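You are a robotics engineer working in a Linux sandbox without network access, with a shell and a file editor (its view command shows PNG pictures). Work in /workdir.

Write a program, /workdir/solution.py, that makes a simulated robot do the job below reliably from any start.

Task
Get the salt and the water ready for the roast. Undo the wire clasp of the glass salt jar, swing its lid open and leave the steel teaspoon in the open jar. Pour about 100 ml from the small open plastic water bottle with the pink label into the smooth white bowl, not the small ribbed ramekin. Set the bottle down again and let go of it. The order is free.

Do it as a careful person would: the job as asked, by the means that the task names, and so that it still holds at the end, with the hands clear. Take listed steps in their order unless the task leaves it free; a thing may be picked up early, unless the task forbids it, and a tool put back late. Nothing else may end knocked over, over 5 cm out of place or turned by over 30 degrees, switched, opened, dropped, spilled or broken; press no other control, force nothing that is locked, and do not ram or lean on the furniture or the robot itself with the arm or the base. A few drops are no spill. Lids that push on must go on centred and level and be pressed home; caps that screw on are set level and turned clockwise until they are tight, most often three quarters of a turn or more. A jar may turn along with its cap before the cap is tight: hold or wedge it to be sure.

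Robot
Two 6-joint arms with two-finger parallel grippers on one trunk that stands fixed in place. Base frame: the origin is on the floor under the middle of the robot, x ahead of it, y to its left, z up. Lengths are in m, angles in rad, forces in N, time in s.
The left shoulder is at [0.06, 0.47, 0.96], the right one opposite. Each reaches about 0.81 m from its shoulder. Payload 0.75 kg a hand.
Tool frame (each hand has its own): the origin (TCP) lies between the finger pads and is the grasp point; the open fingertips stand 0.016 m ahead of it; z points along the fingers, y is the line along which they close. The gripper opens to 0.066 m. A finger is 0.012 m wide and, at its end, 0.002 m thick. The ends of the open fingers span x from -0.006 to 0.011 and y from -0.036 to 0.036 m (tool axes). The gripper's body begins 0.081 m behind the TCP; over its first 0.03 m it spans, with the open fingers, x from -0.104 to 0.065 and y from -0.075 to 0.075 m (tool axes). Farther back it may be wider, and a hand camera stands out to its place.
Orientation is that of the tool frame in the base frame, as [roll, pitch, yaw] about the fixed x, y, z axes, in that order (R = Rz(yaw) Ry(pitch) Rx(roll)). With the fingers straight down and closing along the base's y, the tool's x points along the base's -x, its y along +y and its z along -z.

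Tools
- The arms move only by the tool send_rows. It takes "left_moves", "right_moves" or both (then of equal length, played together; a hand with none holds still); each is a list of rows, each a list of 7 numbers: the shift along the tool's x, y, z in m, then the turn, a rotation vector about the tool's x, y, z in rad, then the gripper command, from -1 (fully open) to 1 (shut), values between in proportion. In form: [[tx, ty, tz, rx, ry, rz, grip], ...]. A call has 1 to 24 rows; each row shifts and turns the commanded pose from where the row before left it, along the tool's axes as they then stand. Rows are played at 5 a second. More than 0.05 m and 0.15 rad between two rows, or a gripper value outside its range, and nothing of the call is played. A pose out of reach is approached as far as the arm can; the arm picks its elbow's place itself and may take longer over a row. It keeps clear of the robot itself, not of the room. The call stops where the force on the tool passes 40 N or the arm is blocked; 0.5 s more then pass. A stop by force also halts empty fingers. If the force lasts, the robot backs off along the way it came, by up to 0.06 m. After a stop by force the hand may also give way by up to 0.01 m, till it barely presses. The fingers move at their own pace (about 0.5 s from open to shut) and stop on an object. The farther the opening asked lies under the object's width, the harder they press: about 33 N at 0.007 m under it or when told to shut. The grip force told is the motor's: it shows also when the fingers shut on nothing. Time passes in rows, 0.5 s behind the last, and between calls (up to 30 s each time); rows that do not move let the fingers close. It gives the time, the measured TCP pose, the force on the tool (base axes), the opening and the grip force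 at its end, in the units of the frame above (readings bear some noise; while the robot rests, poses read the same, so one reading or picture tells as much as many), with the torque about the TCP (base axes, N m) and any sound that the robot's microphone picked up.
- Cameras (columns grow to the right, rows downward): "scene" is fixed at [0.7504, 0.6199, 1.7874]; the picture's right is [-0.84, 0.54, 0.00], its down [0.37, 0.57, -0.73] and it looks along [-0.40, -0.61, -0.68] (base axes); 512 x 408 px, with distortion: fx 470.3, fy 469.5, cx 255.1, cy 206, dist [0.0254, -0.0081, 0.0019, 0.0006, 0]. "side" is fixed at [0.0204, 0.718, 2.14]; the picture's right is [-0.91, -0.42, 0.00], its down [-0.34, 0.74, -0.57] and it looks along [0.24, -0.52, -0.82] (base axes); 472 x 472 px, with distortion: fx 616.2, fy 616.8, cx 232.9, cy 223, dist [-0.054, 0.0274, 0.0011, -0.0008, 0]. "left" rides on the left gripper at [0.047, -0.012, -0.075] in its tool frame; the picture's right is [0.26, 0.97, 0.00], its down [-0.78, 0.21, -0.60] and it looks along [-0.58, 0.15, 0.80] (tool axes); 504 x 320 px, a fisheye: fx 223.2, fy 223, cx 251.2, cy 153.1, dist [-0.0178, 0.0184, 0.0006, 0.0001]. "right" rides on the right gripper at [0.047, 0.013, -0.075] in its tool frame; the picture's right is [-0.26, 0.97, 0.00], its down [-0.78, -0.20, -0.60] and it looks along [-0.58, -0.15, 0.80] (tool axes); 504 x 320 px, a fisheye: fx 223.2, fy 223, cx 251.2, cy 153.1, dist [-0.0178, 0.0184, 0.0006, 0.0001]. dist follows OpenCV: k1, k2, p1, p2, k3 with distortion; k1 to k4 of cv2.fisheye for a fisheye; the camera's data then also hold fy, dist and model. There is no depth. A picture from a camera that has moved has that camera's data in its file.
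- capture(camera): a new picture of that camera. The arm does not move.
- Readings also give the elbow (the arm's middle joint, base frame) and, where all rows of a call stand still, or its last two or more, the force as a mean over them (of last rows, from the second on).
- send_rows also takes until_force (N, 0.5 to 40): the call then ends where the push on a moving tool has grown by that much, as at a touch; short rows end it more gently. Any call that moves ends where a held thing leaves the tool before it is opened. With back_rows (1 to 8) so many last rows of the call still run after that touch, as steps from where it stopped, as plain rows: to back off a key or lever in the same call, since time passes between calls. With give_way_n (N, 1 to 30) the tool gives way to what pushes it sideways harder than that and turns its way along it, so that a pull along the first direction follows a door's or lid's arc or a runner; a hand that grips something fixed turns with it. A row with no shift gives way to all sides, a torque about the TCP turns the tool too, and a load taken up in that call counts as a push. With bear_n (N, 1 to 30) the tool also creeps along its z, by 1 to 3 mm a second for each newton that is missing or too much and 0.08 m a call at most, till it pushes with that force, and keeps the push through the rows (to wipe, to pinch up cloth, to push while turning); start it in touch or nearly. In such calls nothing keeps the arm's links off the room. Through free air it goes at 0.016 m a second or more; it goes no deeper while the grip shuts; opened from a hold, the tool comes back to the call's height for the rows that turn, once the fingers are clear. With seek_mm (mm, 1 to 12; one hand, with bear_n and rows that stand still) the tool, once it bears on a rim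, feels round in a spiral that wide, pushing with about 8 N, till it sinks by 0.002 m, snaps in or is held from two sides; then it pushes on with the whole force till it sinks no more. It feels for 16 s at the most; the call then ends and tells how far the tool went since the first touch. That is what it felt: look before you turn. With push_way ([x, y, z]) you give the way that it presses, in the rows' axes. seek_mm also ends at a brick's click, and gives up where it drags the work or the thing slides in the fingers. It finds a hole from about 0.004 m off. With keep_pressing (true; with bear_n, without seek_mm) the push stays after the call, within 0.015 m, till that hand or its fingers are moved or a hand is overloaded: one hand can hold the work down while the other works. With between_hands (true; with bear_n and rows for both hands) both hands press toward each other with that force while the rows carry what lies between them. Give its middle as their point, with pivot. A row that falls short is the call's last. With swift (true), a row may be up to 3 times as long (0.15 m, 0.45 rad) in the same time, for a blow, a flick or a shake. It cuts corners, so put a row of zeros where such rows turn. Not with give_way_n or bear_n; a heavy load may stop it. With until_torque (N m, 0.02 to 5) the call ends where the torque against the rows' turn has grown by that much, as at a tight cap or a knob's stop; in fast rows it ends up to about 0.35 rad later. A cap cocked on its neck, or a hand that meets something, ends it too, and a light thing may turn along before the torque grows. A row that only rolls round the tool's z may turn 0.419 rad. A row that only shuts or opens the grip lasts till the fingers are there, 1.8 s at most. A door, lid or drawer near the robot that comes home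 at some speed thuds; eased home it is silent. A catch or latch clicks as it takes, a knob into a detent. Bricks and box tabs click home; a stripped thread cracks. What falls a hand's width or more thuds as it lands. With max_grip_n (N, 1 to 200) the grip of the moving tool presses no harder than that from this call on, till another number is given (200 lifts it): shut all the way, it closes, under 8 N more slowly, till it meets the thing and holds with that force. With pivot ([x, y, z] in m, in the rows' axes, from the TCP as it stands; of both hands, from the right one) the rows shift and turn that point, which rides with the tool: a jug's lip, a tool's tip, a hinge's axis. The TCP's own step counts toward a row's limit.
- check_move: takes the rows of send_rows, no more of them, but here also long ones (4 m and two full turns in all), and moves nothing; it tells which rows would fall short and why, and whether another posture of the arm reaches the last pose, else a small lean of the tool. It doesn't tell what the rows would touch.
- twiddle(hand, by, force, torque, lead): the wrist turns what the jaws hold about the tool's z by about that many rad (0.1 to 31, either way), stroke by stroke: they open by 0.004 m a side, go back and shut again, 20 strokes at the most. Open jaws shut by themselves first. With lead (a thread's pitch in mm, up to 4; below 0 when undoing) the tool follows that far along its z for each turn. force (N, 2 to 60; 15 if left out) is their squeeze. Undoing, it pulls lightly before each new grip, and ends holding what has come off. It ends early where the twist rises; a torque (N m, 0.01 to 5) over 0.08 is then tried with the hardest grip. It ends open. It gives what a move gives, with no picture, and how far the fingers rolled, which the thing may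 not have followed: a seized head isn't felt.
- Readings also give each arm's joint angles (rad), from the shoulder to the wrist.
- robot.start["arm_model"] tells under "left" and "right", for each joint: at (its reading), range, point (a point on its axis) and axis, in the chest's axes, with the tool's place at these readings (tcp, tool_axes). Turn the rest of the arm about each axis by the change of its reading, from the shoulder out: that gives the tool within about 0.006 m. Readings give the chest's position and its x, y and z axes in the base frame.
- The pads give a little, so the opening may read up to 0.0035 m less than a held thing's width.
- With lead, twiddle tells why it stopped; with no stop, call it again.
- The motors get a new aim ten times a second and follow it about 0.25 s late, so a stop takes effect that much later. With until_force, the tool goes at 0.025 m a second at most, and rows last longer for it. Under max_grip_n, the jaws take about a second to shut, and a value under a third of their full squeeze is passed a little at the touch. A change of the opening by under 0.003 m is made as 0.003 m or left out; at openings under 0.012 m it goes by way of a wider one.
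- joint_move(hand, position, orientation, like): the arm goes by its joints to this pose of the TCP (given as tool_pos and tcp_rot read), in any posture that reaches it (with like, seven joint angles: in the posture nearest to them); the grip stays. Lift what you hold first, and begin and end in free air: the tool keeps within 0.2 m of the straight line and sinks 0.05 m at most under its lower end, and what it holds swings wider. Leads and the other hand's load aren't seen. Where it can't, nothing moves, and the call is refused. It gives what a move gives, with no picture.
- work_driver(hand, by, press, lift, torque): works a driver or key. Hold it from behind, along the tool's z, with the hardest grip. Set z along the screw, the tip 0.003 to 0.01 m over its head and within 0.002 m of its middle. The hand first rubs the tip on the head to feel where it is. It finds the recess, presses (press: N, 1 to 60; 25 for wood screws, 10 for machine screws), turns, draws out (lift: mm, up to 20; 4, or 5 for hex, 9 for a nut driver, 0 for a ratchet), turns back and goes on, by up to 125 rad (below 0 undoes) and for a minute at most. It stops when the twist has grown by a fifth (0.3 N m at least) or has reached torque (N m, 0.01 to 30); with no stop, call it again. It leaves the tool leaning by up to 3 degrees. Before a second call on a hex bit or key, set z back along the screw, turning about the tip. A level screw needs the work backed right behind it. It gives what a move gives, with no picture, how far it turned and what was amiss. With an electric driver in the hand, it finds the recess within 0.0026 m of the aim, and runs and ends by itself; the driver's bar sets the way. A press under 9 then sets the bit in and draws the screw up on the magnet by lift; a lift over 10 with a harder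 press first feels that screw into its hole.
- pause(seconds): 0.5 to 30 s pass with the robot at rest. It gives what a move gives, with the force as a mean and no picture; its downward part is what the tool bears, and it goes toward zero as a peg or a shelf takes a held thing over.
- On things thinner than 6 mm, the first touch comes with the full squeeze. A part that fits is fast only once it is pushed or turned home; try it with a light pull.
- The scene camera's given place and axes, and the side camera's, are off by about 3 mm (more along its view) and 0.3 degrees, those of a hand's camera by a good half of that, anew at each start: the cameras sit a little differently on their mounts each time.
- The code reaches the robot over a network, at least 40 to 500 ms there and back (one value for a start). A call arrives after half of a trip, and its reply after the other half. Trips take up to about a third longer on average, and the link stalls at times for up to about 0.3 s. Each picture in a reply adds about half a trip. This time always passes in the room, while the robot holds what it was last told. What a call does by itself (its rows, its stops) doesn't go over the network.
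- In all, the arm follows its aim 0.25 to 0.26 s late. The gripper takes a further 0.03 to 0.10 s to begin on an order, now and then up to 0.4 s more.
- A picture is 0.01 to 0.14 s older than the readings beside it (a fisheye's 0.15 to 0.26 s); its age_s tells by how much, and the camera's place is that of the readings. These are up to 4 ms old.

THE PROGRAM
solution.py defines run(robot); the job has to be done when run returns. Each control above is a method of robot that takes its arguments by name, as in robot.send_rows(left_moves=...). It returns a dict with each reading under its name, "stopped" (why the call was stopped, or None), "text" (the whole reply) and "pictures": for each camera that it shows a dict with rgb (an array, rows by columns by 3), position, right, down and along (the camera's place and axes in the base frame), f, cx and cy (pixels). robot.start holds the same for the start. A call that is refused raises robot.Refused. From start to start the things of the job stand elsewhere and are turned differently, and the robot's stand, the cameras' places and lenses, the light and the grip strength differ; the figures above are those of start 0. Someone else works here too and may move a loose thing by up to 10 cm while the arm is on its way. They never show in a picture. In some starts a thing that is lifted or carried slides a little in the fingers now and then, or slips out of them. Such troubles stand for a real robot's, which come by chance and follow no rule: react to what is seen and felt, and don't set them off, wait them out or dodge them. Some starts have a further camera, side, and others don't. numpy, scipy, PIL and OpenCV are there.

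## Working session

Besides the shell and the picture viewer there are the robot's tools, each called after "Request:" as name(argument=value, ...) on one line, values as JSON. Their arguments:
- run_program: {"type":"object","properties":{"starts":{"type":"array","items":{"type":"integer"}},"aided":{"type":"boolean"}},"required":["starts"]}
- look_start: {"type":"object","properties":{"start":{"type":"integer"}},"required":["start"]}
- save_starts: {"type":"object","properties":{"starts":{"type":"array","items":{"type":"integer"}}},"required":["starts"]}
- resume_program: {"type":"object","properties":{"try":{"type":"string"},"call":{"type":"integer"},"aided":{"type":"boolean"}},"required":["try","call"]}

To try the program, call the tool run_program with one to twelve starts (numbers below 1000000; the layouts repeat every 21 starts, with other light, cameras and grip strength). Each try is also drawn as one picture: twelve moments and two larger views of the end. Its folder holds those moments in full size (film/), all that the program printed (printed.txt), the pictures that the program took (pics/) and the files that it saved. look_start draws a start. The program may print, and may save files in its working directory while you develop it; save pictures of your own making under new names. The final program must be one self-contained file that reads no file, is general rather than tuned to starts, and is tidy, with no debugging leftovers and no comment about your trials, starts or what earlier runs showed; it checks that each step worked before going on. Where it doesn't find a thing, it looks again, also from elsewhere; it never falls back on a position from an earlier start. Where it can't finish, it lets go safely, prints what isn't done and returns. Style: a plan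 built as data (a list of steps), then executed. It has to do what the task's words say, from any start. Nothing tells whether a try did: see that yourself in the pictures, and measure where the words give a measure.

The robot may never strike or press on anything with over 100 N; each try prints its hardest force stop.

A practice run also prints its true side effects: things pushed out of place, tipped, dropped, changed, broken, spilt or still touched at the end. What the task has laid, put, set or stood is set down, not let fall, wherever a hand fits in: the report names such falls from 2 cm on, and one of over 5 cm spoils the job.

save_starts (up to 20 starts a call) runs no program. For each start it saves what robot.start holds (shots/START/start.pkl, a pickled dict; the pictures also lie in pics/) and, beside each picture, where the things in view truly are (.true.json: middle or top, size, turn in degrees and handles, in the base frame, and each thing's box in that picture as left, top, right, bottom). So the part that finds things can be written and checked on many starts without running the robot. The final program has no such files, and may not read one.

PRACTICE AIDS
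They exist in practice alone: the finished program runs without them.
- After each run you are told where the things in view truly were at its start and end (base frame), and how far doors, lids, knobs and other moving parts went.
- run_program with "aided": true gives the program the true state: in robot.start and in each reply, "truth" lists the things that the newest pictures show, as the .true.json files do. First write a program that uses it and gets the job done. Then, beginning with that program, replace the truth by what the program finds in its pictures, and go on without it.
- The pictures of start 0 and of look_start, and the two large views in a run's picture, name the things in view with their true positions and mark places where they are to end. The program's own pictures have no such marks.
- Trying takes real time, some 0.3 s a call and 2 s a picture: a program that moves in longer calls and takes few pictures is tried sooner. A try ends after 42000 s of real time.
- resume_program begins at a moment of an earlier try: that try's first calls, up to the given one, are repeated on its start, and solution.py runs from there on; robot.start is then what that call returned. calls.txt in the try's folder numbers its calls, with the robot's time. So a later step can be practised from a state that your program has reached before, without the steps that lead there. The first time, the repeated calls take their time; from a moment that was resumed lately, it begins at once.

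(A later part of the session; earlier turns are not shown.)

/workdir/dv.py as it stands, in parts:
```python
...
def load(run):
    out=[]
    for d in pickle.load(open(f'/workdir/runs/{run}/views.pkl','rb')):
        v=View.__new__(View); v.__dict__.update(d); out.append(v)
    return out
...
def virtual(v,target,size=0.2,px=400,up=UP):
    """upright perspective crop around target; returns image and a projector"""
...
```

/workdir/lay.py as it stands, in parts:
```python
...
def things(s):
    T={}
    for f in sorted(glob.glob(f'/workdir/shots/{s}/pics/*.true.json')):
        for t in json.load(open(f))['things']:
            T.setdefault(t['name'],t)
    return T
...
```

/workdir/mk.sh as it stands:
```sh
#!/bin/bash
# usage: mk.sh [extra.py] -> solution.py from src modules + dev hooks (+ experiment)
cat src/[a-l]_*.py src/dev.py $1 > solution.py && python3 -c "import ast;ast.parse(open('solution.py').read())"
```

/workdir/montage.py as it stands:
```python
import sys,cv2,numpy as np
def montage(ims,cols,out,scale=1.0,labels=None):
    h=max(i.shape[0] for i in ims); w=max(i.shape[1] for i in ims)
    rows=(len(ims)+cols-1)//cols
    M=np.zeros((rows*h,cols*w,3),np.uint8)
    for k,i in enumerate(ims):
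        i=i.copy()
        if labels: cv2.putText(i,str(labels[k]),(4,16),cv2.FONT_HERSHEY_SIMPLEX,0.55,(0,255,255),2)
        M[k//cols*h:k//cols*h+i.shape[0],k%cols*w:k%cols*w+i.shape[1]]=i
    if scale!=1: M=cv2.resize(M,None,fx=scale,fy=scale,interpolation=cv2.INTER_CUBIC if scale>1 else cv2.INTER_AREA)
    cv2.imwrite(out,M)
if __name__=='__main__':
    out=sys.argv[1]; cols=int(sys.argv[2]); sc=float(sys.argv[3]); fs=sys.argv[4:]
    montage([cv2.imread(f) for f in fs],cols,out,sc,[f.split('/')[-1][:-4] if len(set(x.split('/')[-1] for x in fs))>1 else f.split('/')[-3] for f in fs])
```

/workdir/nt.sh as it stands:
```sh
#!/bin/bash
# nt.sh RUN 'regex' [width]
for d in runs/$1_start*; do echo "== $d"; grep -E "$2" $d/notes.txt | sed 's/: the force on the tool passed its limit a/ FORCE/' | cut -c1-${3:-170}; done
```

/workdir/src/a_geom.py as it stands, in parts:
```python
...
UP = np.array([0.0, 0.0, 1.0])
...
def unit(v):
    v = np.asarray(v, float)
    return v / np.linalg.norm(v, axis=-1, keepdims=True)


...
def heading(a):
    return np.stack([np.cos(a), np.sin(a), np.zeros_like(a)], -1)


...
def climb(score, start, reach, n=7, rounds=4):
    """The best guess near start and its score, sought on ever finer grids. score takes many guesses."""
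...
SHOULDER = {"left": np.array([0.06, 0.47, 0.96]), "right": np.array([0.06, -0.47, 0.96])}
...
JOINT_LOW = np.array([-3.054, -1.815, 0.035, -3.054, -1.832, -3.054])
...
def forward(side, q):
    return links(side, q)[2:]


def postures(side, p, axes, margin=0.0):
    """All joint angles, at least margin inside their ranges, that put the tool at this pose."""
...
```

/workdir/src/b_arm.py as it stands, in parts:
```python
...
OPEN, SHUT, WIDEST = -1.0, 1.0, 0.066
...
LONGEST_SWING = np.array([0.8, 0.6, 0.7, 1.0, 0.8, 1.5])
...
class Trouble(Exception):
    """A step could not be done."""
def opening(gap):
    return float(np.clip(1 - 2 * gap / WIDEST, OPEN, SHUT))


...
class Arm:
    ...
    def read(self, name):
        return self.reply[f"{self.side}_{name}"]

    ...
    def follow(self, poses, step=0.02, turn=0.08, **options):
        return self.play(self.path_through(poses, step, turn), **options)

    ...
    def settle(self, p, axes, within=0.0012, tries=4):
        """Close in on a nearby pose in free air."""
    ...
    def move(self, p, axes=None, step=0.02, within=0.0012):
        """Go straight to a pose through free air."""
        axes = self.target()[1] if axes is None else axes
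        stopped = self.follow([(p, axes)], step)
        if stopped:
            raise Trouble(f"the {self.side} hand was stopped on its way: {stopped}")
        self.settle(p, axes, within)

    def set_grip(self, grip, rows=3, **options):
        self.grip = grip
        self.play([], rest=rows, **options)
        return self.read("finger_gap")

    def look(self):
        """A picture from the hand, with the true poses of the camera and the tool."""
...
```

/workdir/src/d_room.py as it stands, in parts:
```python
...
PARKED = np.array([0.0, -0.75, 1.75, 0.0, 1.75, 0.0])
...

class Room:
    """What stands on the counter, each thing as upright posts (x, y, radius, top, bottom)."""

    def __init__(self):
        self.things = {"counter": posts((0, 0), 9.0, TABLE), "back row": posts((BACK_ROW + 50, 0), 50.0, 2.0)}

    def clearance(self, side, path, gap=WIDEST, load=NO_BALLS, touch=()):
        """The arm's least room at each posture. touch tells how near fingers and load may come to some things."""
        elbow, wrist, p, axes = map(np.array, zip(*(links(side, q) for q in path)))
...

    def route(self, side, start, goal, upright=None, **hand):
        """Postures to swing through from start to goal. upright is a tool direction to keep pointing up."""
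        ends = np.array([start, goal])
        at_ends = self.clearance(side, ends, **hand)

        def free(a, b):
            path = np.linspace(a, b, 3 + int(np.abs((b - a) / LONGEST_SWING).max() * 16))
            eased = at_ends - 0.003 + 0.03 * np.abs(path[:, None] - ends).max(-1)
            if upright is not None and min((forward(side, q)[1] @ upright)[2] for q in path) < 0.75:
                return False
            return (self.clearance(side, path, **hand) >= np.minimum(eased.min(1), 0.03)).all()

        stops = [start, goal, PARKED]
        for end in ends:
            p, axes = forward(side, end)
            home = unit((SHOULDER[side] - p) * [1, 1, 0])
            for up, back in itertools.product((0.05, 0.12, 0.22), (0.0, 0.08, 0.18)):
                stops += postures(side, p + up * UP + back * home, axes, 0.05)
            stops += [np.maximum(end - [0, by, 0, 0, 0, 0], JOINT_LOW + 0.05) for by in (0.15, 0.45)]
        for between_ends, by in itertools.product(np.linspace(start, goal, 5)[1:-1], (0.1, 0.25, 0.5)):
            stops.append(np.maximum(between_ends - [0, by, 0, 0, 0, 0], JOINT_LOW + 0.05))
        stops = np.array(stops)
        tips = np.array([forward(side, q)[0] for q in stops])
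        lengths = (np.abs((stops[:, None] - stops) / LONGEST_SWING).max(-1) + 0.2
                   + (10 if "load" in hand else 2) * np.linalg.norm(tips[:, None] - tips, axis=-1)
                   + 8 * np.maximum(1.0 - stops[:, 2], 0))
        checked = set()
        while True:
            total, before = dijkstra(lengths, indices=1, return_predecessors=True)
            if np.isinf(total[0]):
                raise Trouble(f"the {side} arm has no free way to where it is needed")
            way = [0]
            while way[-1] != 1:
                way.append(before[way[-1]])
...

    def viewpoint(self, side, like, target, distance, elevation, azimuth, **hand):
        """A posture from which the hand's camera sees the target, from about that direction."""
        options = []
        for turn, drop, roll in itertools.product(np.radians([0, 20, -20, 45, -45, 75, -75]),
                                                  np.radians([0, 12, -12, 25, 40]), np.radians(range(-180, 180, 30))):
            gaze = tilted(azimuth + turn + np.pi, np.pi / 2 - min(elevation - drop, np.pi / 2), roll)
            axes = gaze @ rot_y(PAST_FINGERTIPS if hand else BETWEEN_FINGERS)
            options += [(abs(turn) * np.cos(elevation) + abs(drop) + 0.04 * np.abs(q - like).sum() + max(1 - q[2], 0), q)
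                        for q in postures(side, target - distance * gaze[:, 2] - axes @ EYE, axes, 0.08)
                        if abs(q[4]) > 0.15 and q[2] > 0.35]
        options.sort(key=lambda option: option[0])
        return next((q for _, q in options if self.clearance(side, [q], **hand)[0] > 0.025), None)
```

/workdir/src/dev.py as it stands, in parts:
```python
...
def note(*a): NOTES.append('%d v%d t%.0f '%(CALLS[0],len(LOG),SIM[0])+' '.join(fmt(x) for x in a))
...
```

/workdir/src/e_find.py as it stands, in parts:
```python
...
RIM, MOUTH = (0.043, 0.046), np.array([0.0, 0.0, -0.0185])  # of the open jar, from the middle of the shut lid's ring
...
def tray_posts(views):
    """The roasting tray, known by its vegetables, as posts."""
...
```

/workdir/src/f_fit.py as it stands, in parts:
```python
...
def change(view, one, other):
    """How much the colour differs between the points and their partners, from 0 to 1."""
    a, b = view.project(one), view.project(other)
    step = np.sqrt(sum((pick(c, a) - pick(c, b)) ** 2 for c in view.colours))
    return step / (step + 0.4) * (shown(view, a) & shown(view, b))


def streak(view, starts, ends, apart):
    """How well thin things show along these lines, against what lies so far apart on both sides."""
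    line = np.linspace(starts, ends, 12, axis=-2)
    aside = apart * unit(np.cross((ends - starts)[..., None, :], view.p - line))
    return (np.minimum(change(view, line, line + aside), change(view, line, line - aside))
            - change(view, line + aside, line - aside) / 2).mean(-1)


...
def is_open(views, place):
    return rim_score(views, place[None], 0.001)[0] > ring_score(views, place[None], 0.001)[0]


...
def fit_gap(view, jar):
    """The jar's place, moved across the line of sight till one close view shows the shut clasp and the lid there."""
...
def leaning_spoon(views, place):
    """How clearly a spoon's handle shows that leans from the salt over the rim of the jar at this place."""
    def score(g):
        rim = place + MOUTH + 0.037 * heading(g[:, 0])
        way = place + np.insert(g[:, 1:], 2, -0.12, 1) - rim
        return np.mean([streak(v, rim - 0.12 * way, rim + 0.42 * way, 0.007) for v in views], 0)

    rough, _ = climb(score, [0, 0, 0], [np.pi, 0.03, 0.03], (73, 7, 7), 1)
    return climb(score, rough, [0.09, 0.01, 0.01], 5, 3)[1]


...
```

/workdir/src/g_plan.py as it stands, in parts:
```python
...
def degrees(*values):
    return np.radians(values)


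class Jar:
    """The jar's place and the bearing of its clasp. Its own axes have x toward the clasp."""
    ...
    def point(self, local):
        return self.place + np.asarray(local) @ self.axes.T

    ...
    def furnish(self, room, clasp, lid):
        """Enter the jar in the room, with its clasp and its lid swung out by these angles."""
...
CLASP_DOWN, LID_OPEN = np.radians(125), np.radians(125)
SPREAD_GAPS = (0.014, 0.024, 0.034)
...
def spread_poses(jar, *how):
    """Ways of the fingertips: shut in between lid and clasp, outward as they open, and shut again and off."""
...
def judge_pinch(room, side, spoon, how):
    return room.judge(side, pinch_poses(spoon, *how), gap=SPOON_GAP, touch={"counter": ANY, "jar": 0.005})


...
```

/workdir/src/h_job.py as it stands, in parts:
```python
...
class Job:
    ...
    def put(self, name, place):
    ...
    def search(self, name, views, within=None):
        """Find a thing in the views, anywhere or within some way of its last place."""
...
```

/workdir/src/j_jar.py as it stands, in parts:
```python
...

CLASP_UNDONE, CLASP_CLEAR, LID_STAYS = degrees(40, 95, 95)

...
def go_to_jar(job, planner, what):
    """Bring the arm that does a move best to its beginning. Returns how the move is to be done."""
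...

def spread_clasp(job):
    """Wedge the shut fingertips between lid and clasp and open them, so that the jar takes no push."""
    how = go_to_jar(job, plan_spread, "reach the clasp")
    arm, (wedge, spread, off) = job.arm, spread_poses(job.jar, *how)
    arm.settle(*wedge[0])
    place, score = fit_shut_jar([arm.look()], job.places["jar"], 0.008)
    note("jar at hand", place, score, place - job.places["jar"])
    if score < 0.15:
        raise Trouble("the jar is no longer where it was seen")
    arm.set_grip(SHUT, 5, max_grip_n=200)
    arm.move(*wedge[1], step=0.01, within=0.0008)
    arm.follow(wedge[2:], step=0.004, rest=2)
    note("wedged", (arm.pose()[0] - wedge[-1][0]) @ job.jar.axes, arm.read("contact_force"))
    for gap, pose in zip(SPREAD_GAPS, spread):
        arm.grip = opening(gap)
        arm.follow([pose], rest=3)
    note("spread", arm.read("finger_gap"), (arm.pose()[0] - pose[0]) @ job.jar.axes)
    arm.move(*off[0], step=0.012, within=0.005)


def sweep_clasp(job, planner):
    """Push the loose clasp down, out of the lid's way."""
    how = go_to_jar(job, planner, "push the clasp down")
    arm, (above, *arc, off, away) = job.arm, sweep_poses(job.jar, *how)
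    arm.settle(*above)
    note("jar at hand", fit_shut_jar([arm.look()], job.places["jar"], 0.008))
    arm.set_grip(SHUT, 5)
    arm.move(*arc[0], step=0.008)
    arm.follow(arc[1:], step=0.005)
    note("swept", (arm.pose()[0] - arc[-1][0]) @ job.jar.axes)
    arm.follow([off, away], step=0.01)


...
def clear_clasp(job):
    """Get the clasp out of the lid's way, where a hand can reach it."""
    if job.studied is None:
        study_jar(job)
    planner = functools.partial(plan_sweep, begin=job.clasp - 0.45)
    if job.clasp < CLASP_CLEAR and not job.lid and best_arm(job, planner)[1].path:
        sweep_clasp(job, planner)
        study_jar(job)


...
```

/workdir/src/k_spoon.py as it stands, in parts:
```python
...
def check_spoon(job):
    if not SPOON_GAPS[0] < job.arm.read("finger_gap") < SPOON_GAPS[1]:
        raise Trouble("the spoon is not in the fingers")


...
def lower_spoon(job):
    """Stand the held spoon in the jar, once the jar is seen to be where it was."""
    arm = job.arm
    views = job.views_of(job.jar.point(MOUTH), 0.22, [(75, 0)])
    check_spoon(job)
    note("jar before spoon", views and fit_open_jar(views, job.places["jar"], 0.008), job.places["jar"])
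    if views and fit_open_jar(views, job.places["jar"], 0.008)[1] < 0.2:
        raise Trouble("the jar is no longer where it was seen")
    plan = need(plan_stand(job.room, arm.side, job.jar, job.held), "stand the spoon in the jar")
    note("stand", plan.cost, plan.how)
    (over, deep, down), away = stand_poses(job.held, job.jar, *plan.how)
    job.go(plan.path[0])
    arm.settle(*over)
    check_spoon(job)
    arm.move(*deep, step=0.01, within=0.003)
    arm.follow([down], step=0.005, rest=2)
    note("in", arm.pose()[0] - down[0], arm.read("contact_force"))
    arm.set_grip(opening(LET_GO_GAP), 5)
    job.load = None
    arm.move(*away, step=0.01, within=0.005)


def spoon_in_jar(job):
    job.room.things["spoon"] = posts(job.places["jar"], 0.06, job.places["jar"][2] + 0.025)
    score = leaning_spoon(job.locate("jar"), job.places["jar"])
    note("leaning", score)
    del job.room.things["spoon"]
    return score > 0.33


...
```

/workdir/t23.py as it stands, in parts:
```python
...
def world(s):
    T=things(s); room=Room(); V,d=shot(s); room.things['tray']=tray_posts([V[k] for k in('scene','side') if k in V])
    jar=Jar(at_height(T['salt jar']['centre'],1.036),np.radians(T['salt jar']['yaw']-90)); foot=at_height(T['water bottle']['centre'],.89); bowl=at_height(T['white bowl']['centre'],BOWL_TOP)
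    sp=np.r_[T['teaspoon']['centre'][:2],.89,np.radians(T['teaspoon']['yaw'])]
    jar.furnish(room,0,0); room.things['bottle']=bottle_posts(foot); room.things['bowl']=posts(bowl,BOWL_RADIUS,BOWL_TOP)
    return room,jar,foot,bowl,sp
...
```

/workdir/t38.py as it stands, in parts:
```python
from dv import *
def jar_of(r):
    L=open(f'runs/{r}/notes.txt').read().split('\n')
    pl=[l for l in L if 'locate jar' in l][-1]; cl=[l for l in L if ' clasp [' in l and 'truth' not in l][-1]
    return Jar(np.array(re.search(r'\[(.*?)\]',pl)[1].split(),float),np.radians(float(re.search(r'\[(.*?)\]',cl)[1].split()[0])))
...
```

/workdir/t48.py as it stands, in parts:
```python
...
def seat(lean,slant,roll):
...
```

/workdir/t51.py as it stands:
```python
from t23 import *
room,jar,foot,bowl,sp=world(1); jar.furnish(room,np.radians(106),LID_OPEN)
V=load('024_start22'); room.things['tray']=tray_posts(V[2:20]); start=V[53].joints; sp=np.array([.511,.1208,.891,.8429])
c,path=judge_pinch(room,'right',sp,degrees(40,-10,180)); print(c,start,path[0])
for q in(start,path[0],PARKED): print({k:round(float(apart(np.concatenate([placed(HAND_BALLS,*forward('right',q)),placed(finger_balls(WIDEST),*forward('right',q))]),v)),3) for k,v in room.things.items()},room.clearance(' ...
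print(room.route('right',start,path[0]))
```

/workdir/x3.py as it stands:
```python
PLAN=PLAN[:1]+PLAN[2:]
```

```bash
cd /workdir && cat dv.py t23.py t25.py | head -120; python3 t51.py 2>&1 | head -40 | cut -c1-220
```

```text
import sys,glob,re
src=''.join(open(f).read() for f in sorted(glob.glob('/workdir/src/[a-y]_*.py')))
exec(compile(src,'src','exec'))
import pickle
from montage import montage
np.set_printoptions(precision=4,suppress=True,linewidth=170)
def load(run):
    out=[]
    for d in pickle.load(open(f'/workdir/runs/{run}/views.pkl','rb')):
        v=View.__new__(View); v.__dict__.update(d); out.append(v)
    return out
def tr(v,name):
    for t in v.truth or []:
        if t['name']==name: return t
def virtual(v,target,size=0.2,px=400,up=UP):
    """upright perspective crop around target; returns image and a projector"""
    z=unit(target-v.p); x=unit(np.cross(z,up)); y=np.cross(z,x); d=np.linalg.norm(target-v.p)
    g=(np.arange(px)-px/2+.5)*size/px
    P=target+g[None,:,None]*x+g[:,None,None]*y
    u=v.project(P).astype(np.float32)
    im=cv2.remap(np.ascontiguousarray(v.rgb[...,::-1]),u[...,0],u[...,1],cv2.INTER_CUBIC)
    def pr(X):
        w=np.asarray(X)-v.p; return np.stack([w@x,w@y],-1)/(w@z)[...,None]*d*px/size+px/2-.5
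    return im,pr
def poly(im,u,col=(0,255,0),closed=True): cv2.polylines(im,[np.int32(u*16)],closed,col,1,cv2.LINE_AA,4)
def dots(im,u,col=(0,0,255),r=2):
    for p in np.reshape(u,(-1,2)): cv2.circle(im,tuple(np.int32(p*16)),r*16,col,-1,cv2.LINE_AA,4)
import json
def pic(run,i):
    f=glob.glob(f'/workdir/runs/{run}/pics/%03d_*.png'%i)[0]; d=json.load(open(f[:-3]+'json')); d['rgb']=cv2.imread(f)[...,::-1]
    return View(d,f[:-4].split('_')[-1])
def shot(s):
    d=pickle.load(open(f'/workdir/shots/{s}/start.pkl','rb')); return {k:View(p,k) for k,p in d['pictures'].items()},d
RUNS=['015_start19']+['016_start%d'%s for s in range(106,116)]
def truths(V):
    T={}
    for v in V:
        for t in v.truth or []: T[t['name']]=t
    return T
def pic_arm(run,i,offset,mount=np.zeros(6),like=None):
    v=pic(run,i); m=1 if v.name=='right' else -1
    C=np.array([[-0.2588*m,0.9659,0],[-0.777,-0.208*m,-0.594],[-0.574,-0.154*m,0.804]]).T; u,_,vt=np.linalg.svd(C); C=u@vt
    if 'ref' not in pic_arm.__dict__:
        d=shot(0)[1]; pic_arm.ref={}
        for s in('left','right'):
            w=View(d['pictures'][s],s); A=Rotation.from_euler('xyz',d[s+'_tcp_rot']).as_matrix(); pic_arm.ref[s]=((w.p-d[s+'_tool_pos'])@A,A.T@w.axes)
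    e,C=pic_arm.ref[v.name]; A=v.axes@C.T; p=v.p-A@e
    v.joints=posture_near(v.name,p,A,np.zeros(6) if like is None else like); v.p,v.axes=true_camera(v,offset,mount); v.tool=forward(v.name,v.joints+offset)
    return v
from dv import *
from lay import things
import time
#tray_posts([v for v in load(RUNS[k]) if v.tag in('survey','parked')]) for k in (0,1)]
#(t),t[:,0].min(),t[:,0].max(),t[:,1].max()) for t in TR])
def world(s):
    T=things(s); room=Room(); V,d=shot(s); room.things['tray']=tray_posts([V[k] for k in('scene','side') if k in V])
    jar=Jar(at_height(T['salt jar']['centre'],1.036),np.radians(T['salt jar']['yaw']-90)); foot=at_height(T['water bottle']['centre'],.89); bowl=at_height(T['white bowl']['centre'],BOWL_TOP)
    sp=np.r_[T['teaspoon']['centre'][:2],.89,np.radians(T['teaspoon']['yaw'])]
    jar.furnish(room,0,0); room.things['bottle']=bottle_posts(foot); room.things['bowl']=posts(bowl,BOWL_RADIUS,BOWL_TOP)
    return room,jar,foot,bowl,sp
def f(p,n=4): return '  -  '+' '*(5*n) if p.path is None else '%4.1f '%p.cost+''.join('%5.0f'%np.degrees(x) for x in np.atleast_1d(p.how)[:n])
if __name__=='__main__':
  for s in range(21):
    room,jar,foot,bowl,sp=world(s); t=time.time(); out='%2d'%s
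    def best(fn,n=4,k=0):
        P={side:fn(side) for side in('left','right')}; b=min(P,key=lambda s:P[s].cost); o='left' if b=='right' else 'right'
        return ' | %s '%b[0]+f(P[b]._replace(how=P[b].how and P[b].how[k:]),n)+' (%.1f)'%P[o].cost
    out+=best(lambda side:plan_spread(room,side,jar),3)
    out+=best(lambda side:plan_sweep(room,side,jar,.75),4,1)
    jar.furnish(room,CLASP_DOWN,0)
    out+=best(lambda side:plan_hook(room,side,jar))
    jar.furnish(room,CLASP_DOWN,LID_OPEN)
    out+=best(lambda side:plan_pinch(room,side,sp,jar),3)
    print(out,'%.1fs'%(time.time()-t),flush=True)
from t23 import *
def M(q,m):
    return 9.81*np.dot([.825,.91,.41+m],[(p-SHOULDER['left'])@heading(q[0]) for p in links('left',q)[:3]])
def fake(s):
    room,jar,foot,bowl,sp=world(s); job=Job.__new__(Job); job.room=room; job.arms={'left':0,'right':0}; job.places=dict(bottle=foot,bowl=bowl,spoon=sp,jar=jar.place); job.jar_yaw=jar.yaw
    job.overview=[v for k,v in shot(s)[0].items() if k in('scene','side')]; return job
def info(p,m): return '%.1f M%.1f e%.2f'%(p.cost,max(M(q,m) for q in p.path),min(q[2] for q in p.path))
if __name__=='__main__':
  for s in map(int,sys.argv[1:]):
    job=fake(s); t=time.time(); p=plan_water(job); out='%2d %.1f '%(s,p.cost)
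    if p.path:
        side,tilt,spot=p.how; out+='%s %.0f %s | '%(side,np.degrees(tilt),'' if spot is None else spot[:2])
        out+=' | '.join(info(plan_bottle(job.room,a,np.array(x),held_at(b)),.2) for a,b,*x in p.path)+' | pour '+info(plan_pour(job.room,side,job.places['bowl'],held_at(tilt)),.2)
    print(out,'%.1fs'%(time.time()-t),flush=True)
1.344914264364325 [ 1.093   0.7943  0.9986 -1.3216  0.7968 -1.1918] [ 1.0014  0.8179  0.8444  2.8184 -0.8229  0.235 ]
{'counter': 0.039, 'back row': 1.0, 'tray': 1.0, 'jar': 0.071, 'clasp': 1.0, 'lid': 0.041, 'bottle': 0.085, 'bowl': 1.0} [0.039]
{'counter': 0.035, 'back row': 1.0, 'tray': 1.0, 'jar': 0.089, 'clasp': 1.0, 'lid': 0.036, 'bottle': 0.106, 'bowl': 1.0} [0.0346]
{'counter': 0.289, 'back row': 1.0, 'tray': 1.0, 'jar': 1.0, 'clasp': 1.0, 'lid': 1.0, 'bottle': 1.0, 'bowl': 1.0} [0.2889]
Traceback (most recent call last):
  File "/workdir/t51.py", line 6, in <module>
    print(room.route('right',start,path[0]))
          ~~~~~~~~~~^^^^^^^^^^^^^^^^^^^^^^^
  File "src", line 636, in route
dv.Trouble: the right arm has no free way to where it is needed
```

```bash
cd /workdir && cat > t52.py <<'E'
from t23 import *
room,jar,foot,bowl,sp=world(1); jar.furnish(room,np.radians(106),LID_OPEN)
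V=load('024_start22'); room.things['tray']=tray_posts(V[2:20]); start=V[53].joints; sp=np.array([.511,.1208,.891,.8429])
c,path=judge_pinch(room,'right',sp,degrees(40,-10,180)); goal=path[0]
def show(a,b):
    P=np.linspace(a,b,12); print(room.clearance('right',P).round(3))
for e in(start,goal):
    print('end',forward('right',e)[0])
    for by in(.15,.45): show(e,e-[0,by,0,0,0,0])
    show(e-[0,.45,0,0,0,0],PARKED)
print({k:v.shape for k,v in room.things.items()}, jar.place, foot)
E
python3 t52.py 2>&1 | cut -c1-200 | head -20
```

```text
end [0.4944 0.0673 0.9965]
[0.039 0.037 0.034 0.031 0.03  0.029 0.029 0.029 0.029 0.031 0.031 0.033]
[0.039 0.031 0.029 0.031 0.035 0.045 0.057 0.071 0.089 0.11  0.133 0.156]
[0.156 0.16  0.187 0.214 0.243 0.248 0.237 0.227 0.223 0.228 0.239 0.255]
end [0.4664 0.0785 0.9434]
[0.035 0.033 0.03  0.026 0.024 0.022 0.022 0.021 0.021 0.022 0.024 0.028]
[0.035 0.026 0.022 0.022 0.033 0.045 0.059 0.073 0.088 0.104 0.123 0.143]
[0.143 0.168 0.217 0.283 0.309 0.328 0.339 0.334 0.314 0.283 0.244 0.255]
{'counter': (1, 5), 'back row': (1, 5), 'tray': (35, 5), 'jar': (24, 5), 'clasp': (3, 5), 'lid': (14, 5), 'bottle': (2, 5), 'bowl': (1, 5)} [ 0.478 -0.149  1.036] [0.63  0.018 0.89 ]
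```

```bash
cd /workdir && python3 - <<'E'
import re
p='src/d_room.py'; s=open(p).read()
a=s.index('    def route(self'); b=s.index('    def viewpoint(self')
new='''    def route(self, side, start, goal, upright=None, **hand):
        """Postures to swing through from start to goal. upright is a tool direction to keep pointing up."""
        stops = stops_between(side, start, goal)
        at_ends = self.clearance(side, stops[:2], **hand)

        @functools.cache
        def least_room(a, b):
            """Left out is a lack of room that the start or the goal itself brings with it."""
            path = np.linspace(stops[a], stops[b], 3 + int(np.abs((stops[b] - stops[a]) / LONGEST_SWING).max() * 16))
            if upright is not None and min((forward(side, q)[1] @ upright)[2] for q in path) < 0.75:
                return -1.0
            room = self.clearance(side, path, **hand)
            eased = at_ends - 0.003 + 0.03 * np.abs(path[:, None] - stops[:2]).max(-1)
            return room[room < eased.min(1)].min(initial=1.0)

        tips = np.array([forward(side, q)[0] for q in stops])
        lengths = (np.abs((stops[:, None] - stops) / LONGEST_SWING).max(-1) + 0.2
                   + (10 if "load" in hand else 2) * np.linalg.norm(tips[:, None] - tips, axis=-1)
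                   + 8 * np.maximum(1.0 - stops[:, 2], 0))
        for margin in (0.03, 0.018, 0.01):
            way = shortest_way(lengths.copy(), lambda a, b: least_room(a, b) >= margin)
            if way:
                return stops[way]
        raise Trouble(f"the {side} arm has no free way to where it is needed")

'''
s=s[:a]+new+s[b:]
helpers='''def stops_between(side, start, goal):
    """The start, the goal, and postures that a way from one to the other might lead through."""
    stops = [start, goal, PARKED]
    for end in (start, goal):
        p, axes = forward(side, end)
        home = unit((SHOULDER[side] - p) * [1, 1, 0])
        for up, back in itertools.product((0.05, 0.12, 0.22), (0.0, 0.08, 0.18)):
            stops += postures(side, p + up * UP + back * home, axes, 0.05)
        stops += [np.maximum(end - [0, by, 0, 0, 0, 0], JOINT_LOW + 0.05) for by in (0.15, 0.45)]
    for midway, by in itertools.product(np.linspace(start, goal, 5)[1:-1], (0.1, 0.25, 0.5)):
        stops.append(np.maximum(midway - [0, by, 0, 0, 0, 0], JOINT_LOW + 0.05))
    return np.array(stops)


def shortest_way(lengths, free):
    """The stops after stop 0 on the way to stop 1, over legs that are free, or None."""
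    while True:
        total, onward = dijkstra(lengths, indices=1, return_predecessors=True)
        if np.isinf(total[0]):
            return None
        way = [0]
        while way[-1] != 1:
            way.append(onward[way[-1]])
        blocked = next((leg for leg in zip(way, way[1:]) if not free(*sorted(leg))), None)
        if blocked is None:
            return way[1:]
        lengths[blocked] = lengths[blocked[::-1]] = 0


class Room:'''
s=s.replace('class Room:',helpers)
open(p,'w').write(s)

p='src/j_jar.py'; s=open(p).read()
a=s.index('def spread_clasp'); b=s.index('def sweep_clasp')
new='''def spread_clasp(job):
    """Wedge the shut fingertips between lid and clasp and open them, so that the jar takes no push."""
    how, arm = go_to_jar(job, plan_spread, "reach the clasp"), job.arm
    arm.settle(*spread_poses(job.jar, *how)[0][0])
    place, score = fit_gap(arm.look(), job.jar)
    note("jar at hand", place, score, (place - job.places["jar"]) @ job.jar.axes)
    if score < 0.3:
        raise Trouble("the jar is no longer where it was seen")
    job.put("jar", place)
    arm.set_grip(SHUT, 5, max_grip_n=200)
    for shift, enough in ((0.0, 0.003), (-0.002, 0.003), (0.002, 0.004), (0.0, 0.008)):
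        (above, entry, seat), spread, off = spread_poses(Jar(job.jar.point([shift, 0, 0]), job.jar_yaw), *how)
        arm.move(*entry, step=0.006, within=0.0008)
        arm.follow([seat], step=0.004, rest=2)
        note("wedged", shift, (arm.pose()[0] - seat[0]) @ job.jar.axes, (seat[0] - arm.pose()[0]) @ seat[1][:, 2], arm.read("contact_force"))
        if (seat[0] - arm.pose()[0]) @ seat[1][:, 2] < enough:
            break
    else:
        raise Trouble("the fingertips do not get in behind the clasp")
    for gap, pose in zip(SPREAD_GAPS, spread):
        arm.grip = opening(gap)
        arm.follow([pose], rest=3)
    note("spread", arm.read("finger_gap"), (arm.pose()[0] - pose[0]) @ job.jar.axes)
    for gap, pose in zip((*SPREAD_GAPS[-2::-1], 0.0), (*spread[-2::-1], off[0])):
        arm.grip = opening(gap)
        arm.follow([pose], rest=1)
    arm.follow(off[1:], step=0.008)


'''
s=s[:a]+new+s[b:]
s=s.replace('degrees(40, 95, 95)','degrees(17, 95, 95)').replace('begin=job.clasp - 0.45','begin=max(job.clasp - 0.45, 0.12)')
open(p,'w').write(s)
E
python3 t51.py 2>&1 | tail -8 | cut -c1-200; grep -n "how, arm = go_to_jar" src/j_jar.py
```

```text
1.344914264364325 [ 1.093   0.7943  0.9986 -1.3216  0.7968 -1.1918] [ 1.0014  0.8179  0.8444  2.8184 -0.8229  0.235 ]
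{'counter': 0.039, 'back row': 1.0, 'tray': 1.0, 'jar': 0.071, 'clasp': 1.0, 'lid': 0.041, 'bottle': 0.085, 'bowl': 1.0} [0.039]
{'counter': 0.035, 'back row': 1.0, 'tray': 1.0, 'jar': 0.089, 'clasp': 1.0, 'lid': 0.036, 'bottle': 0.106, 'bowl': 1.0} [0.0346]
{'counter': 0.289, 'back row': 1.0, 'tray': 1.0, 'jar': 1.0, 'clasp': 1.0, 'lid': 1.0, 'bottle': 1.0, 'bowl': 1.0} [0.2889]
[[ 1.1897  0.0511  1.4357  2.0312 -0.996   1.6258]
 [ 1.0014  0.8179  0.8444  2.8184 -0.8229  0.235 ]]
69:    how, arm = go_to_jar(job, plan_spread, "reach the clasp"), job.arm
```

```bash
cd /workdir && cat t42.py | head -40; cat montage.py; ./nt.sh 024 'leaning|STEP leave|TROUBLE|locate jar| in \[|stand ' 150 | tail -50
```

```text
from t38 import *
import time
rng=np.random.default_rng(0)
for r in ['018_start0','018_start3','018_start11','018_start20']:
    A=load(r); V=[v for v in A if v.tag=='open']; jar=jar_of(r); H=[v for v in V if v.fisheye]
    S=[v for v in A if v.tag=='spoon stood']; C=[v for v in A if v.fisheye and v.call>[w.call for w in A if w.tag=='open'][0]-110][:4]
    print(r,jar.place,np.degrees(jar.yaw))
    for name,W in (('open',H[:4]),('open2',H[4:]),('stood',S),('shut',C)):
        if not W: continue
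        t=time.time(); pl,sc=fit_open_jar(W,jar.place+rng.uniform(-1,1,3)*[.02,.02,.008]); (y,a),ls=fit_lid(W,pl); t=time.time()-t
        print('  %-6s'%name,(pl-jar.place)*1000,'rim %.2f  lid %.0f %.0f %.2f  shutfit %.2f  spoon %.3f  %.1fs'%(sc,np.degrees(wrap(y-jar.yaw)),np.degrees(a),ls,fit_jar(W,jar.place)[1],leaning_spoon(W,pl),t),'1view shut',['%.2f'%fit_jar([w],jar.place)[1] for w in W])
    for W in ([v for v in V if v.name=='scene'],[v for v in V if v.name=='side'],H[:4],H[4:5]):
        if not W: continue
        m=pooled(W,open_jar_votes); c,b=best_cell(m,jar.place,.02); m2=np.where(np.linalg.norm(GRID-jar.place[:2],axis=-1)>.02,m,-1)
        print('     votes',W[0].name,len(W),'%.2f rival %.2f near rival %.2f'%(b,m2.max(),best_cell(m2,jar.place,.13)[1]),(c-jar.place[:2])*1000)
import sys,cv2,numpy as np
def montage(ims,cols,out,scale=1.0,labels=None):
    h=max(i.shape[0] for i in ims); w=max(i.shape[1] for i in ims)
    rows=(len(ims)+cols-1)//cols
    M=np.zeros((rows*h,cols*w,3),np.uint8)
    for k,i in enumerate(ims):
        i=i.copy()
        if labels: cv2.putText(i,str(labels[k]),(4,16),cv2.FONT_HERSHEY_SIMPLEX,0.55,(0,255,255),2)
        M[k//cols*h:k//cols*h+i.shape[0],k%cols*w:k%cols*w+i.shape[1]]=i
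    if scale!=1: M=cv2.resize(M,None,fx=scale,fy=scale,interpolation=cv2.INTER_CUBIC if scale>1 else cv2.INTER_AREA)
    cv2.imwrite(out,M)
if __name__=='__main__':
    out=sys.argv[1]; cols=int(sys.argv[2]); sc=float(sys.argv[3]); fs=sys.argv[4:]
    montage([cv2.imread(f) for f in fs],cols,out,sc,[f.split('/')[-1][:-4] if len(set(x.split('/')[-1] for x in fs))>1 else f.split('/')[-3] for f in fs])
369 v88 t536 leaning 0.309
369 v88 t536 TROUBLE the spoon does not show in the jar
371 v88 t541 STEP leave the teaspoon in the jar
385 v93 t565 locate jar [0.4626 -0.019 1.036] 0.605
503 v134 t718 TROUBLE the spoon is not to be seen
505 v134 t729 STEP leave the teaspoon in the jar
521 v139 t757 locate jar [0.4614 -0.0194 1.035] 0.559
640 v180 t909 TROUBLE the spoon is not to be seen
642 v180 t921 STEP leave the teaspoon in the jar
658 v185 t947 locate jar [0.4626 -0.019 1.036] 0.610
702 v197 t1010 TROUBLE the spoon is no longer where it was seen
== runs/024_start28
77 v26 t82 locate jar [0.4163 -0.0603 1.035] 0.405
126 v35 t137 locate jar [0.4187 -0.0618 1.035] 0.451
132 v37 t143 TROUBLE the clasp is still shut
152 v42 t163 locate jar [0.4187 -0.062 1.035] 0.416
199 v51 t215 locate jar [0.4179 -0.0614 1.035] 0.424
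205 v53 t221 TROUBLE the clasp is still shut
224 v58 t240 locate jar [0.4181 -0.0611 1.035] 0.445
267 v67 t288 locate jar [0.4181 -0.0612 1.035] 0.432
273 v69 t294 TROUBLE the clasp is still shut
292 v74 t313 locate jar [0.4179 -0.0612 1.035] 0.433
338 v83 t364 locate jar [0.4179 -0.0611 1.035] 0.420
344 v85 t370 TROUBLE the clasp is still shut
== runs/024_start37
78 v26 t80 locate jar [0.4488 -0.2192 1.034] 0.443
127 v35 t136 locate jar [0.4519 -0.2226 1.034] 0.436
169 v44 t181 locate jar [0.4504 -0.2197 1.034] 0.464
220 v53 t246 locate jar [0.4512 -0.2226 1.034] 0.581
223 v54 t248 STEP leave the teaspoon in the jar
309 v64 t363 TROUBLE the spoon is no longer where it was seen
311 v64 t366 STEP leave the teaspoon in the jar
326 v69 t382 locate jar [0.4514 -0.2207 1.033] 0.558
379 v82 t447 stand 0.002 (2.513 0.401 0.000 0.016)
386 v82 t457 in [0.0006 0.0002 0.0016] (1.000 0.900 5.300)
404 v87 t474 locate jar [0.4516 -0.2224 1.034] 0.552
404 v87 t474 leaning 0.392
== runs/024_start40
78 v26 t90 locate jar [0.604 -0.092 1.036] 0.466
119 v34 t140 locate jar [0.6083 -0.0961 1.034] 0.324
126 v35 t150 TROUBLE the clasp is still shut
147 v40 t176 locate jar [0.6079 -0.0986 1.036] 0.466
189 v48 t228 locate jar [0.6048 -0.0978 1.035] 0.462
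192 v49 t231 TROUBLE the clasp is still shut
208 v54 t248 locate jar [0.6049 -0.0978 1.036] 0.470
249 v62 t297 locate jar [0.6044 -0.0984 1.036] 0.459
252 v63 t300 TROUBLE the clasp is still shut
268 v68 t316 locate jar [0.6046 -0.0982 1.036] 0.482
309 v76 t366 locate jar [0.6048 -0.0974 1.035] 0.464
312 v77 t370 TROUBLE the clasp is still shut
```

```bash
cd /workdir && cat > t53.py <<'E'
from dv import *
ims=[];lab=[]
for r in('024_start23','024_start25','024_start37'):
    V=load(r); L=open(f'runs/{r}/notes.txt').read().split('\n')
    i=[k for k,l in enumerate(L) if 'leaning' in l][0]; n=int(L[i].split()[1][1:]); pl=np.array(re.search(r'\[(.*?)\]',[l for l in L[:i] if 'locate jar' in l][-1])[1].split(),float)
    for v in V[n-5:n]:
        ims.append(virtual(v,pl+[0,0,-.01],.2,300)[0]); lab.append(r[-2:]+' '+v.name)
montage(ims,5,'v/a.png',1,lab)
E
python3 t53.py
```

```text
(no output)
```

View /workdir/v/a.png

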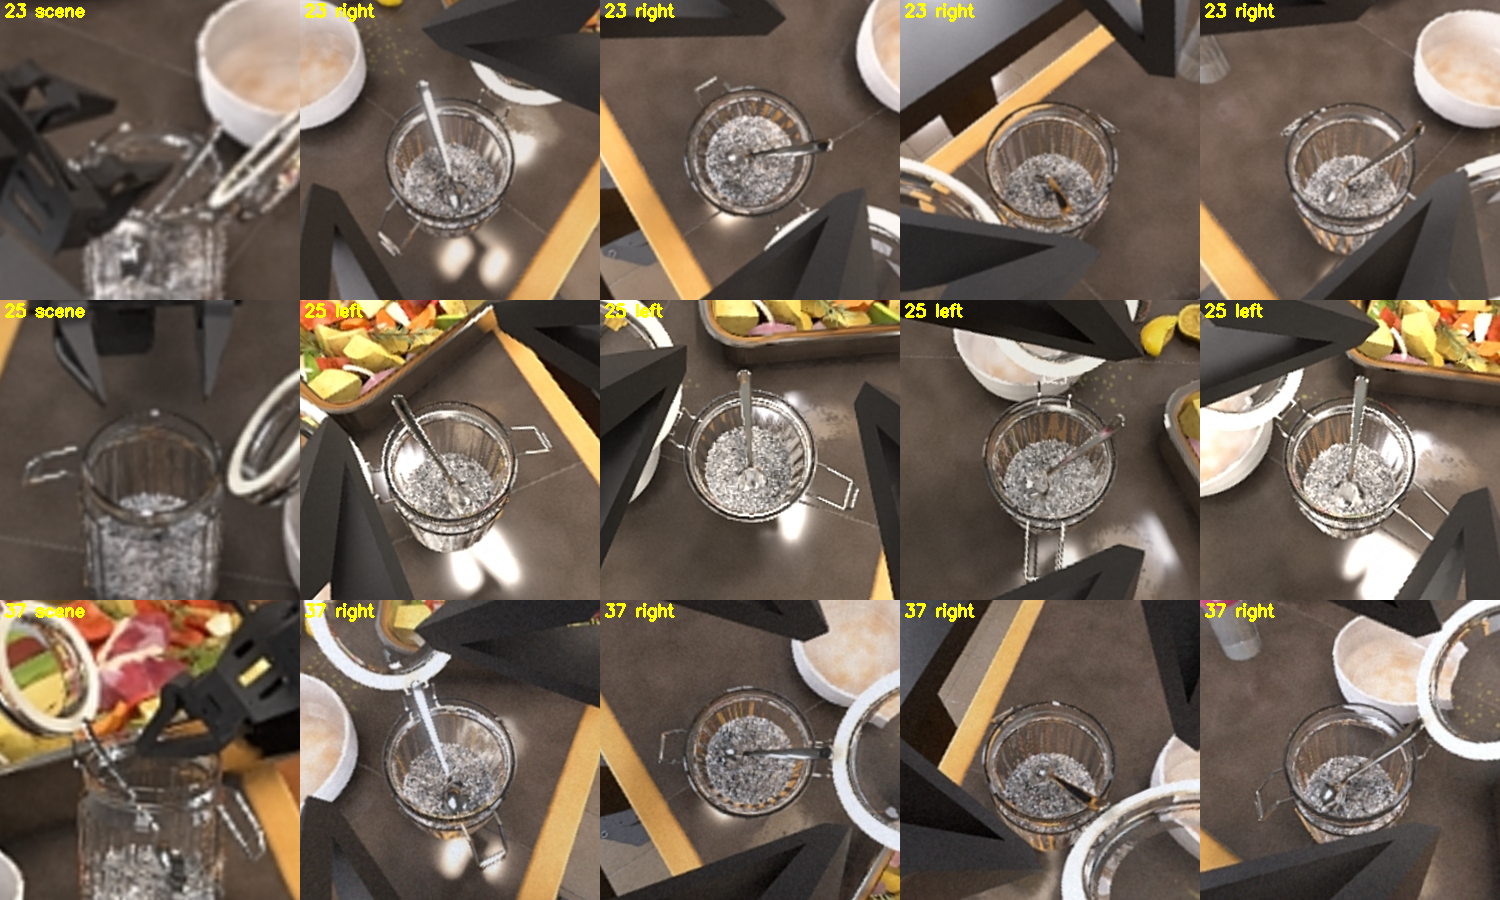

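```bash
cd /workdir && cat > t53.py <<'E'
from dv import *
def sets(r):
    V=load(r); L=open(f'runs/{r}/notes.txt').read().split('\n'); out=[]; sp=False
    for i,l in enumerate(L):
        if re.search(r't\d+ in \[',l): sp=True
        if 'locate jar' in l:
            n=int(l.split()[1][1:]); pl=np.array(re.search(r'\[(.*?)\]',l)[1].split(),float); W=[v for v in V[n-4:n] if v.fisheye]
            if is_open(W,pl): out.append((sp,W,pl))
    return out
def hs(views,place,g,ap=.007):
    rim = place + MOUTH + 0.037 * heading(g[:, 0])
    way = place + np.insert(g[:, 1:], 2, -0.12, 1) - rim
    return np.mean([streak(v, rim - 0.12 * way, rim + 0.42 * way, ap) for v in views], 0)
def edges(views,place,g):
    rim = place + MOUTH + 0.037 * heading(g[:, 0])
    way = place + np.insert(g[:, 1:], 2, -0.12, 1) - rim
    line=np.linspace(rim-.15*way,rim+.45*way,16,axis=-2); tot=0
    for v in views:
        a=unit(np.cross(way[:,None],v.p-line))
        for s in(1,-1): tot=tot+(change(v,line+s*.0018*a,line+s*.0055*a)-change(v,line+s*.0055*a,line+s*.0092*a)).mean(1)/2
    return tot/len(views)
def best(f):
    rough, _ = climb(f, [0, 0, 0], [np.pi, 0.03, 0.03], (73, 7, 7), 1)
    return climb(f, rough, [0.09, 0.01, 0.01], 5, 3)
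for r in('024_start22','024_start23','024_start25','024_start37'):
    S=sets(r); B=[s for s in S if not s[0]]
    for k,(sp,W,pl) in enumerate(S):
        b=[x for x in B if x[1] is not W and x[1][0].name==W[0].name]
        out='%s %d %s '%(r,sp,W[0].name)
        for f in(hs,edges):
            g,a=best(lambda g:f(W,pl,g)); out+=' | %.2f (%4.0f%4.0f%4.0f)'%(a,np.degrees(g[0]),*g[1:]*1000)
            if b: out+=' diff %.2f'%best(lambda g:f(W,pl,g)-np.maximum(f(b[-1][1],b[-1][2],g),0))[1]
        print(out)
E
python3 t53.py 2>&1 | cut -c1-200 | head -40
```

```text
024_start22 0 right  | 0.27 (  26  21  46) diff 0.17 | 0.09 ( -50   0 -10) diff 0.09
024_start22 0 right  | 0.21 (-154 -31 -19) diff 0.15 | 0.09 ( 111  -2  30) diff 0.08
024_start22 0 right  | 0.27 ( -84  42 -28) diff 0.14 | 0.12 (-117 -32  -1) diff 0.07
024_start22 0 right  | 0.26 ( -86  38 -30) diff 0.14 | 0.09 (-155   0 -20) diff 0.10
024_start22 0 right  | 0.24 ( -88  40 -30) diff 0.17 | 0.09 (-140 -21  11) diff 0.08
024_start23 0 right  | 0.24 (-156 -29 -44) diff 0.14 | 0.10 (-152   1 -30) diff 0.10
024_start23 0 right  | 0.23 ( -57  -5 -15) diff 0.17 | 0.13 ( -61 -30 -41) diff 0.13
024_start23 1 right  | 0.39 ( -32  -5   6) diff 0.39 | 0.23 ( -30 -30  21) diff 0.23
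024_start25 0 right  | 0.26 (-131 -19 -18) | 0.13 (  -5  21 -30)
024_start25 0 left  | 0.30 (  34  27  38) diff 0.15 | 0.10 (-165   6   4) diff 0.08
024_start25 0 left  | 0.24 (  52  14  26) diff 0.14 | 0.09 (-114 -30  11) diff 0.07
024_start25 1 left  | 0.29 ( -68 -11  16) diff 0.29 | 0.26 ( -66  -6  22) diff 0.24
024_start25 1 left  | 0.32 ( -65 -18  30) diff 0.31 | 0.22 ( -66  -2  10) diff 0.22
024_start25 1 left  | 0.29 ( -67 -11   8) diff 0.28 | 0.22 ( -68  -6  20) diff 0.22
024_start25 1 left  | 0.34 ( -68 -15  42) diff 0.30 | 0.20 ( -68   4  -6) diff 0.20
024_start37 0 right  | 0.28 ( 158 -40  26) diff 0.17 | 0.09 (-144 -10  -8) diff 0.11
024_start37 0 right  | 0.22 ( 130 -30  10) diff 0.19 | 0.12 ( 121 -22  14) diff 0.12
024_start37 1 right  | 0.37 ( -36 -29  31) diff 0.36 | 0.25 ( -35 -30  27) diff 0.25
```

```bash
cd /workdir && python3 - <<'E'
p='src/f_fit.py'; s=open(p).read()
old=s[s.index("        way = place + np.insert(g[:, 1:], 2, -0.12, 1) - rim\n"):s.index("    rough, _ = climb(score, [0, 0, 0], [np.pi, 0.03, 0.03]")]
new='''        way = place + np.insert(g[:, 1:], 2, -0.12, 1) - rim
        line, edges = np.linspace(rim - 0.15 * way, rim + 0.45 * way, 16, axis=-2), []
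        for view, side in itertools.product(views, (1, -1)):
            aside = side * unit(np.cross(way[:, None], view.p - line))
            on, beside, beyond = (line + k * aside for k in (0.0018, 0.0055, 0.0092))
            edges.append(change(view, on, beside) - change(view, beside, beyond))
        return np.mean(edges, (0, 2))

'''
s=s.replace(old,new); open(p,'w').write(s)
p='src/k_spoon.py'; s=open(p).read()
s=s.replace('return score > 0.33','return score > 0.155')
s=s.replace('''    note("in", arm.pose()[0] - down[0], arm.read("contact_force"))
''','''    note("in", arm.pose()[0] - down[0], arm.read("contact_force"))
    check_spoon(job)
''')
open(p,'w').write(s)
p='src/j_jar.py'; s=open(p).read()
s=s.replace('''    how, arm = go_to_jar(job, plan_spread, "reach the clasp"), job.arm
''','''    how = go_to_jar(job, plan_spread, "reach the clasp")
    arm = job.arm
''')
open(p,'w').write(s)
E
./mk.sh x3.py; ./nt.sh 024 'TROUBLE the spoon is no|spoon at hand|locate spoon|pinch' 150 | tail -22
```

```text
593 v164 t851 locate spoon [0.649 0.275 0.901 4.96] 0.170
638 v178 t909 locate spoon [0.5815 0.379 0.889 0.3284] 0.102
640 v180 t909 TROUBLE the spoon is not to be seen
677 v190 t972 locate spoon [0.6465 0.294 0.8965 1.984] 0.163
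693 v196 t995 locate spoon [0.6335 0.334 0.901 4.753] 0.207
693 v196 t995 pinch 1.036 [20 10 0]
702 v197 t1010 spoon at hand [0.6355 0.339 0.9017 4.813] 0.186 [0.002 0.005 0.0007 0.06]
702 v197 t1010 TROUBLE the spoon is no longer where it was seen
== runs/024_start28
== runs/024_start37
241 v58 t279 locate spoon [0.4383 0.0305 0.8878 3.073] 0.314
241 v58 t279 pinch 0.419 [-30 0 0]
252 v59 t292 spoon at hand [0.4398 0.0298 0.8883 3.071] 0.450 [0.0015 -0.0008 0.0005 -0.0025]
299 v63 t352 locate spoon [0.417 0.1413 0.8868 0.7879] 0.379
299 v63 t352 pinch 0.435 [40 0 0]
309 v64 t363 spoon at hand [0.412 0.1513 0.8845 0.8729] 0.152 [-0.005 0.01 -0.0022 0.085]
309 v64 t363 TROUBLE the spoon is no longer where it was seen
343 v74 t400 locate spoon [0.3985 0.1605 0.8958 0.6754] 0.112
357 v80 t418 locate spoon [0.4083 0.045 0.8865 0.762] 0.332
357 v80 t418 pinch 0.048 [20 0 0]
365 v81 t428 spoon at hand [0.4128 0.0505 0.8815 0.757] 0.425 [0.0045 0.0055 -0.005 -0.005]
== runs/024_start40
```

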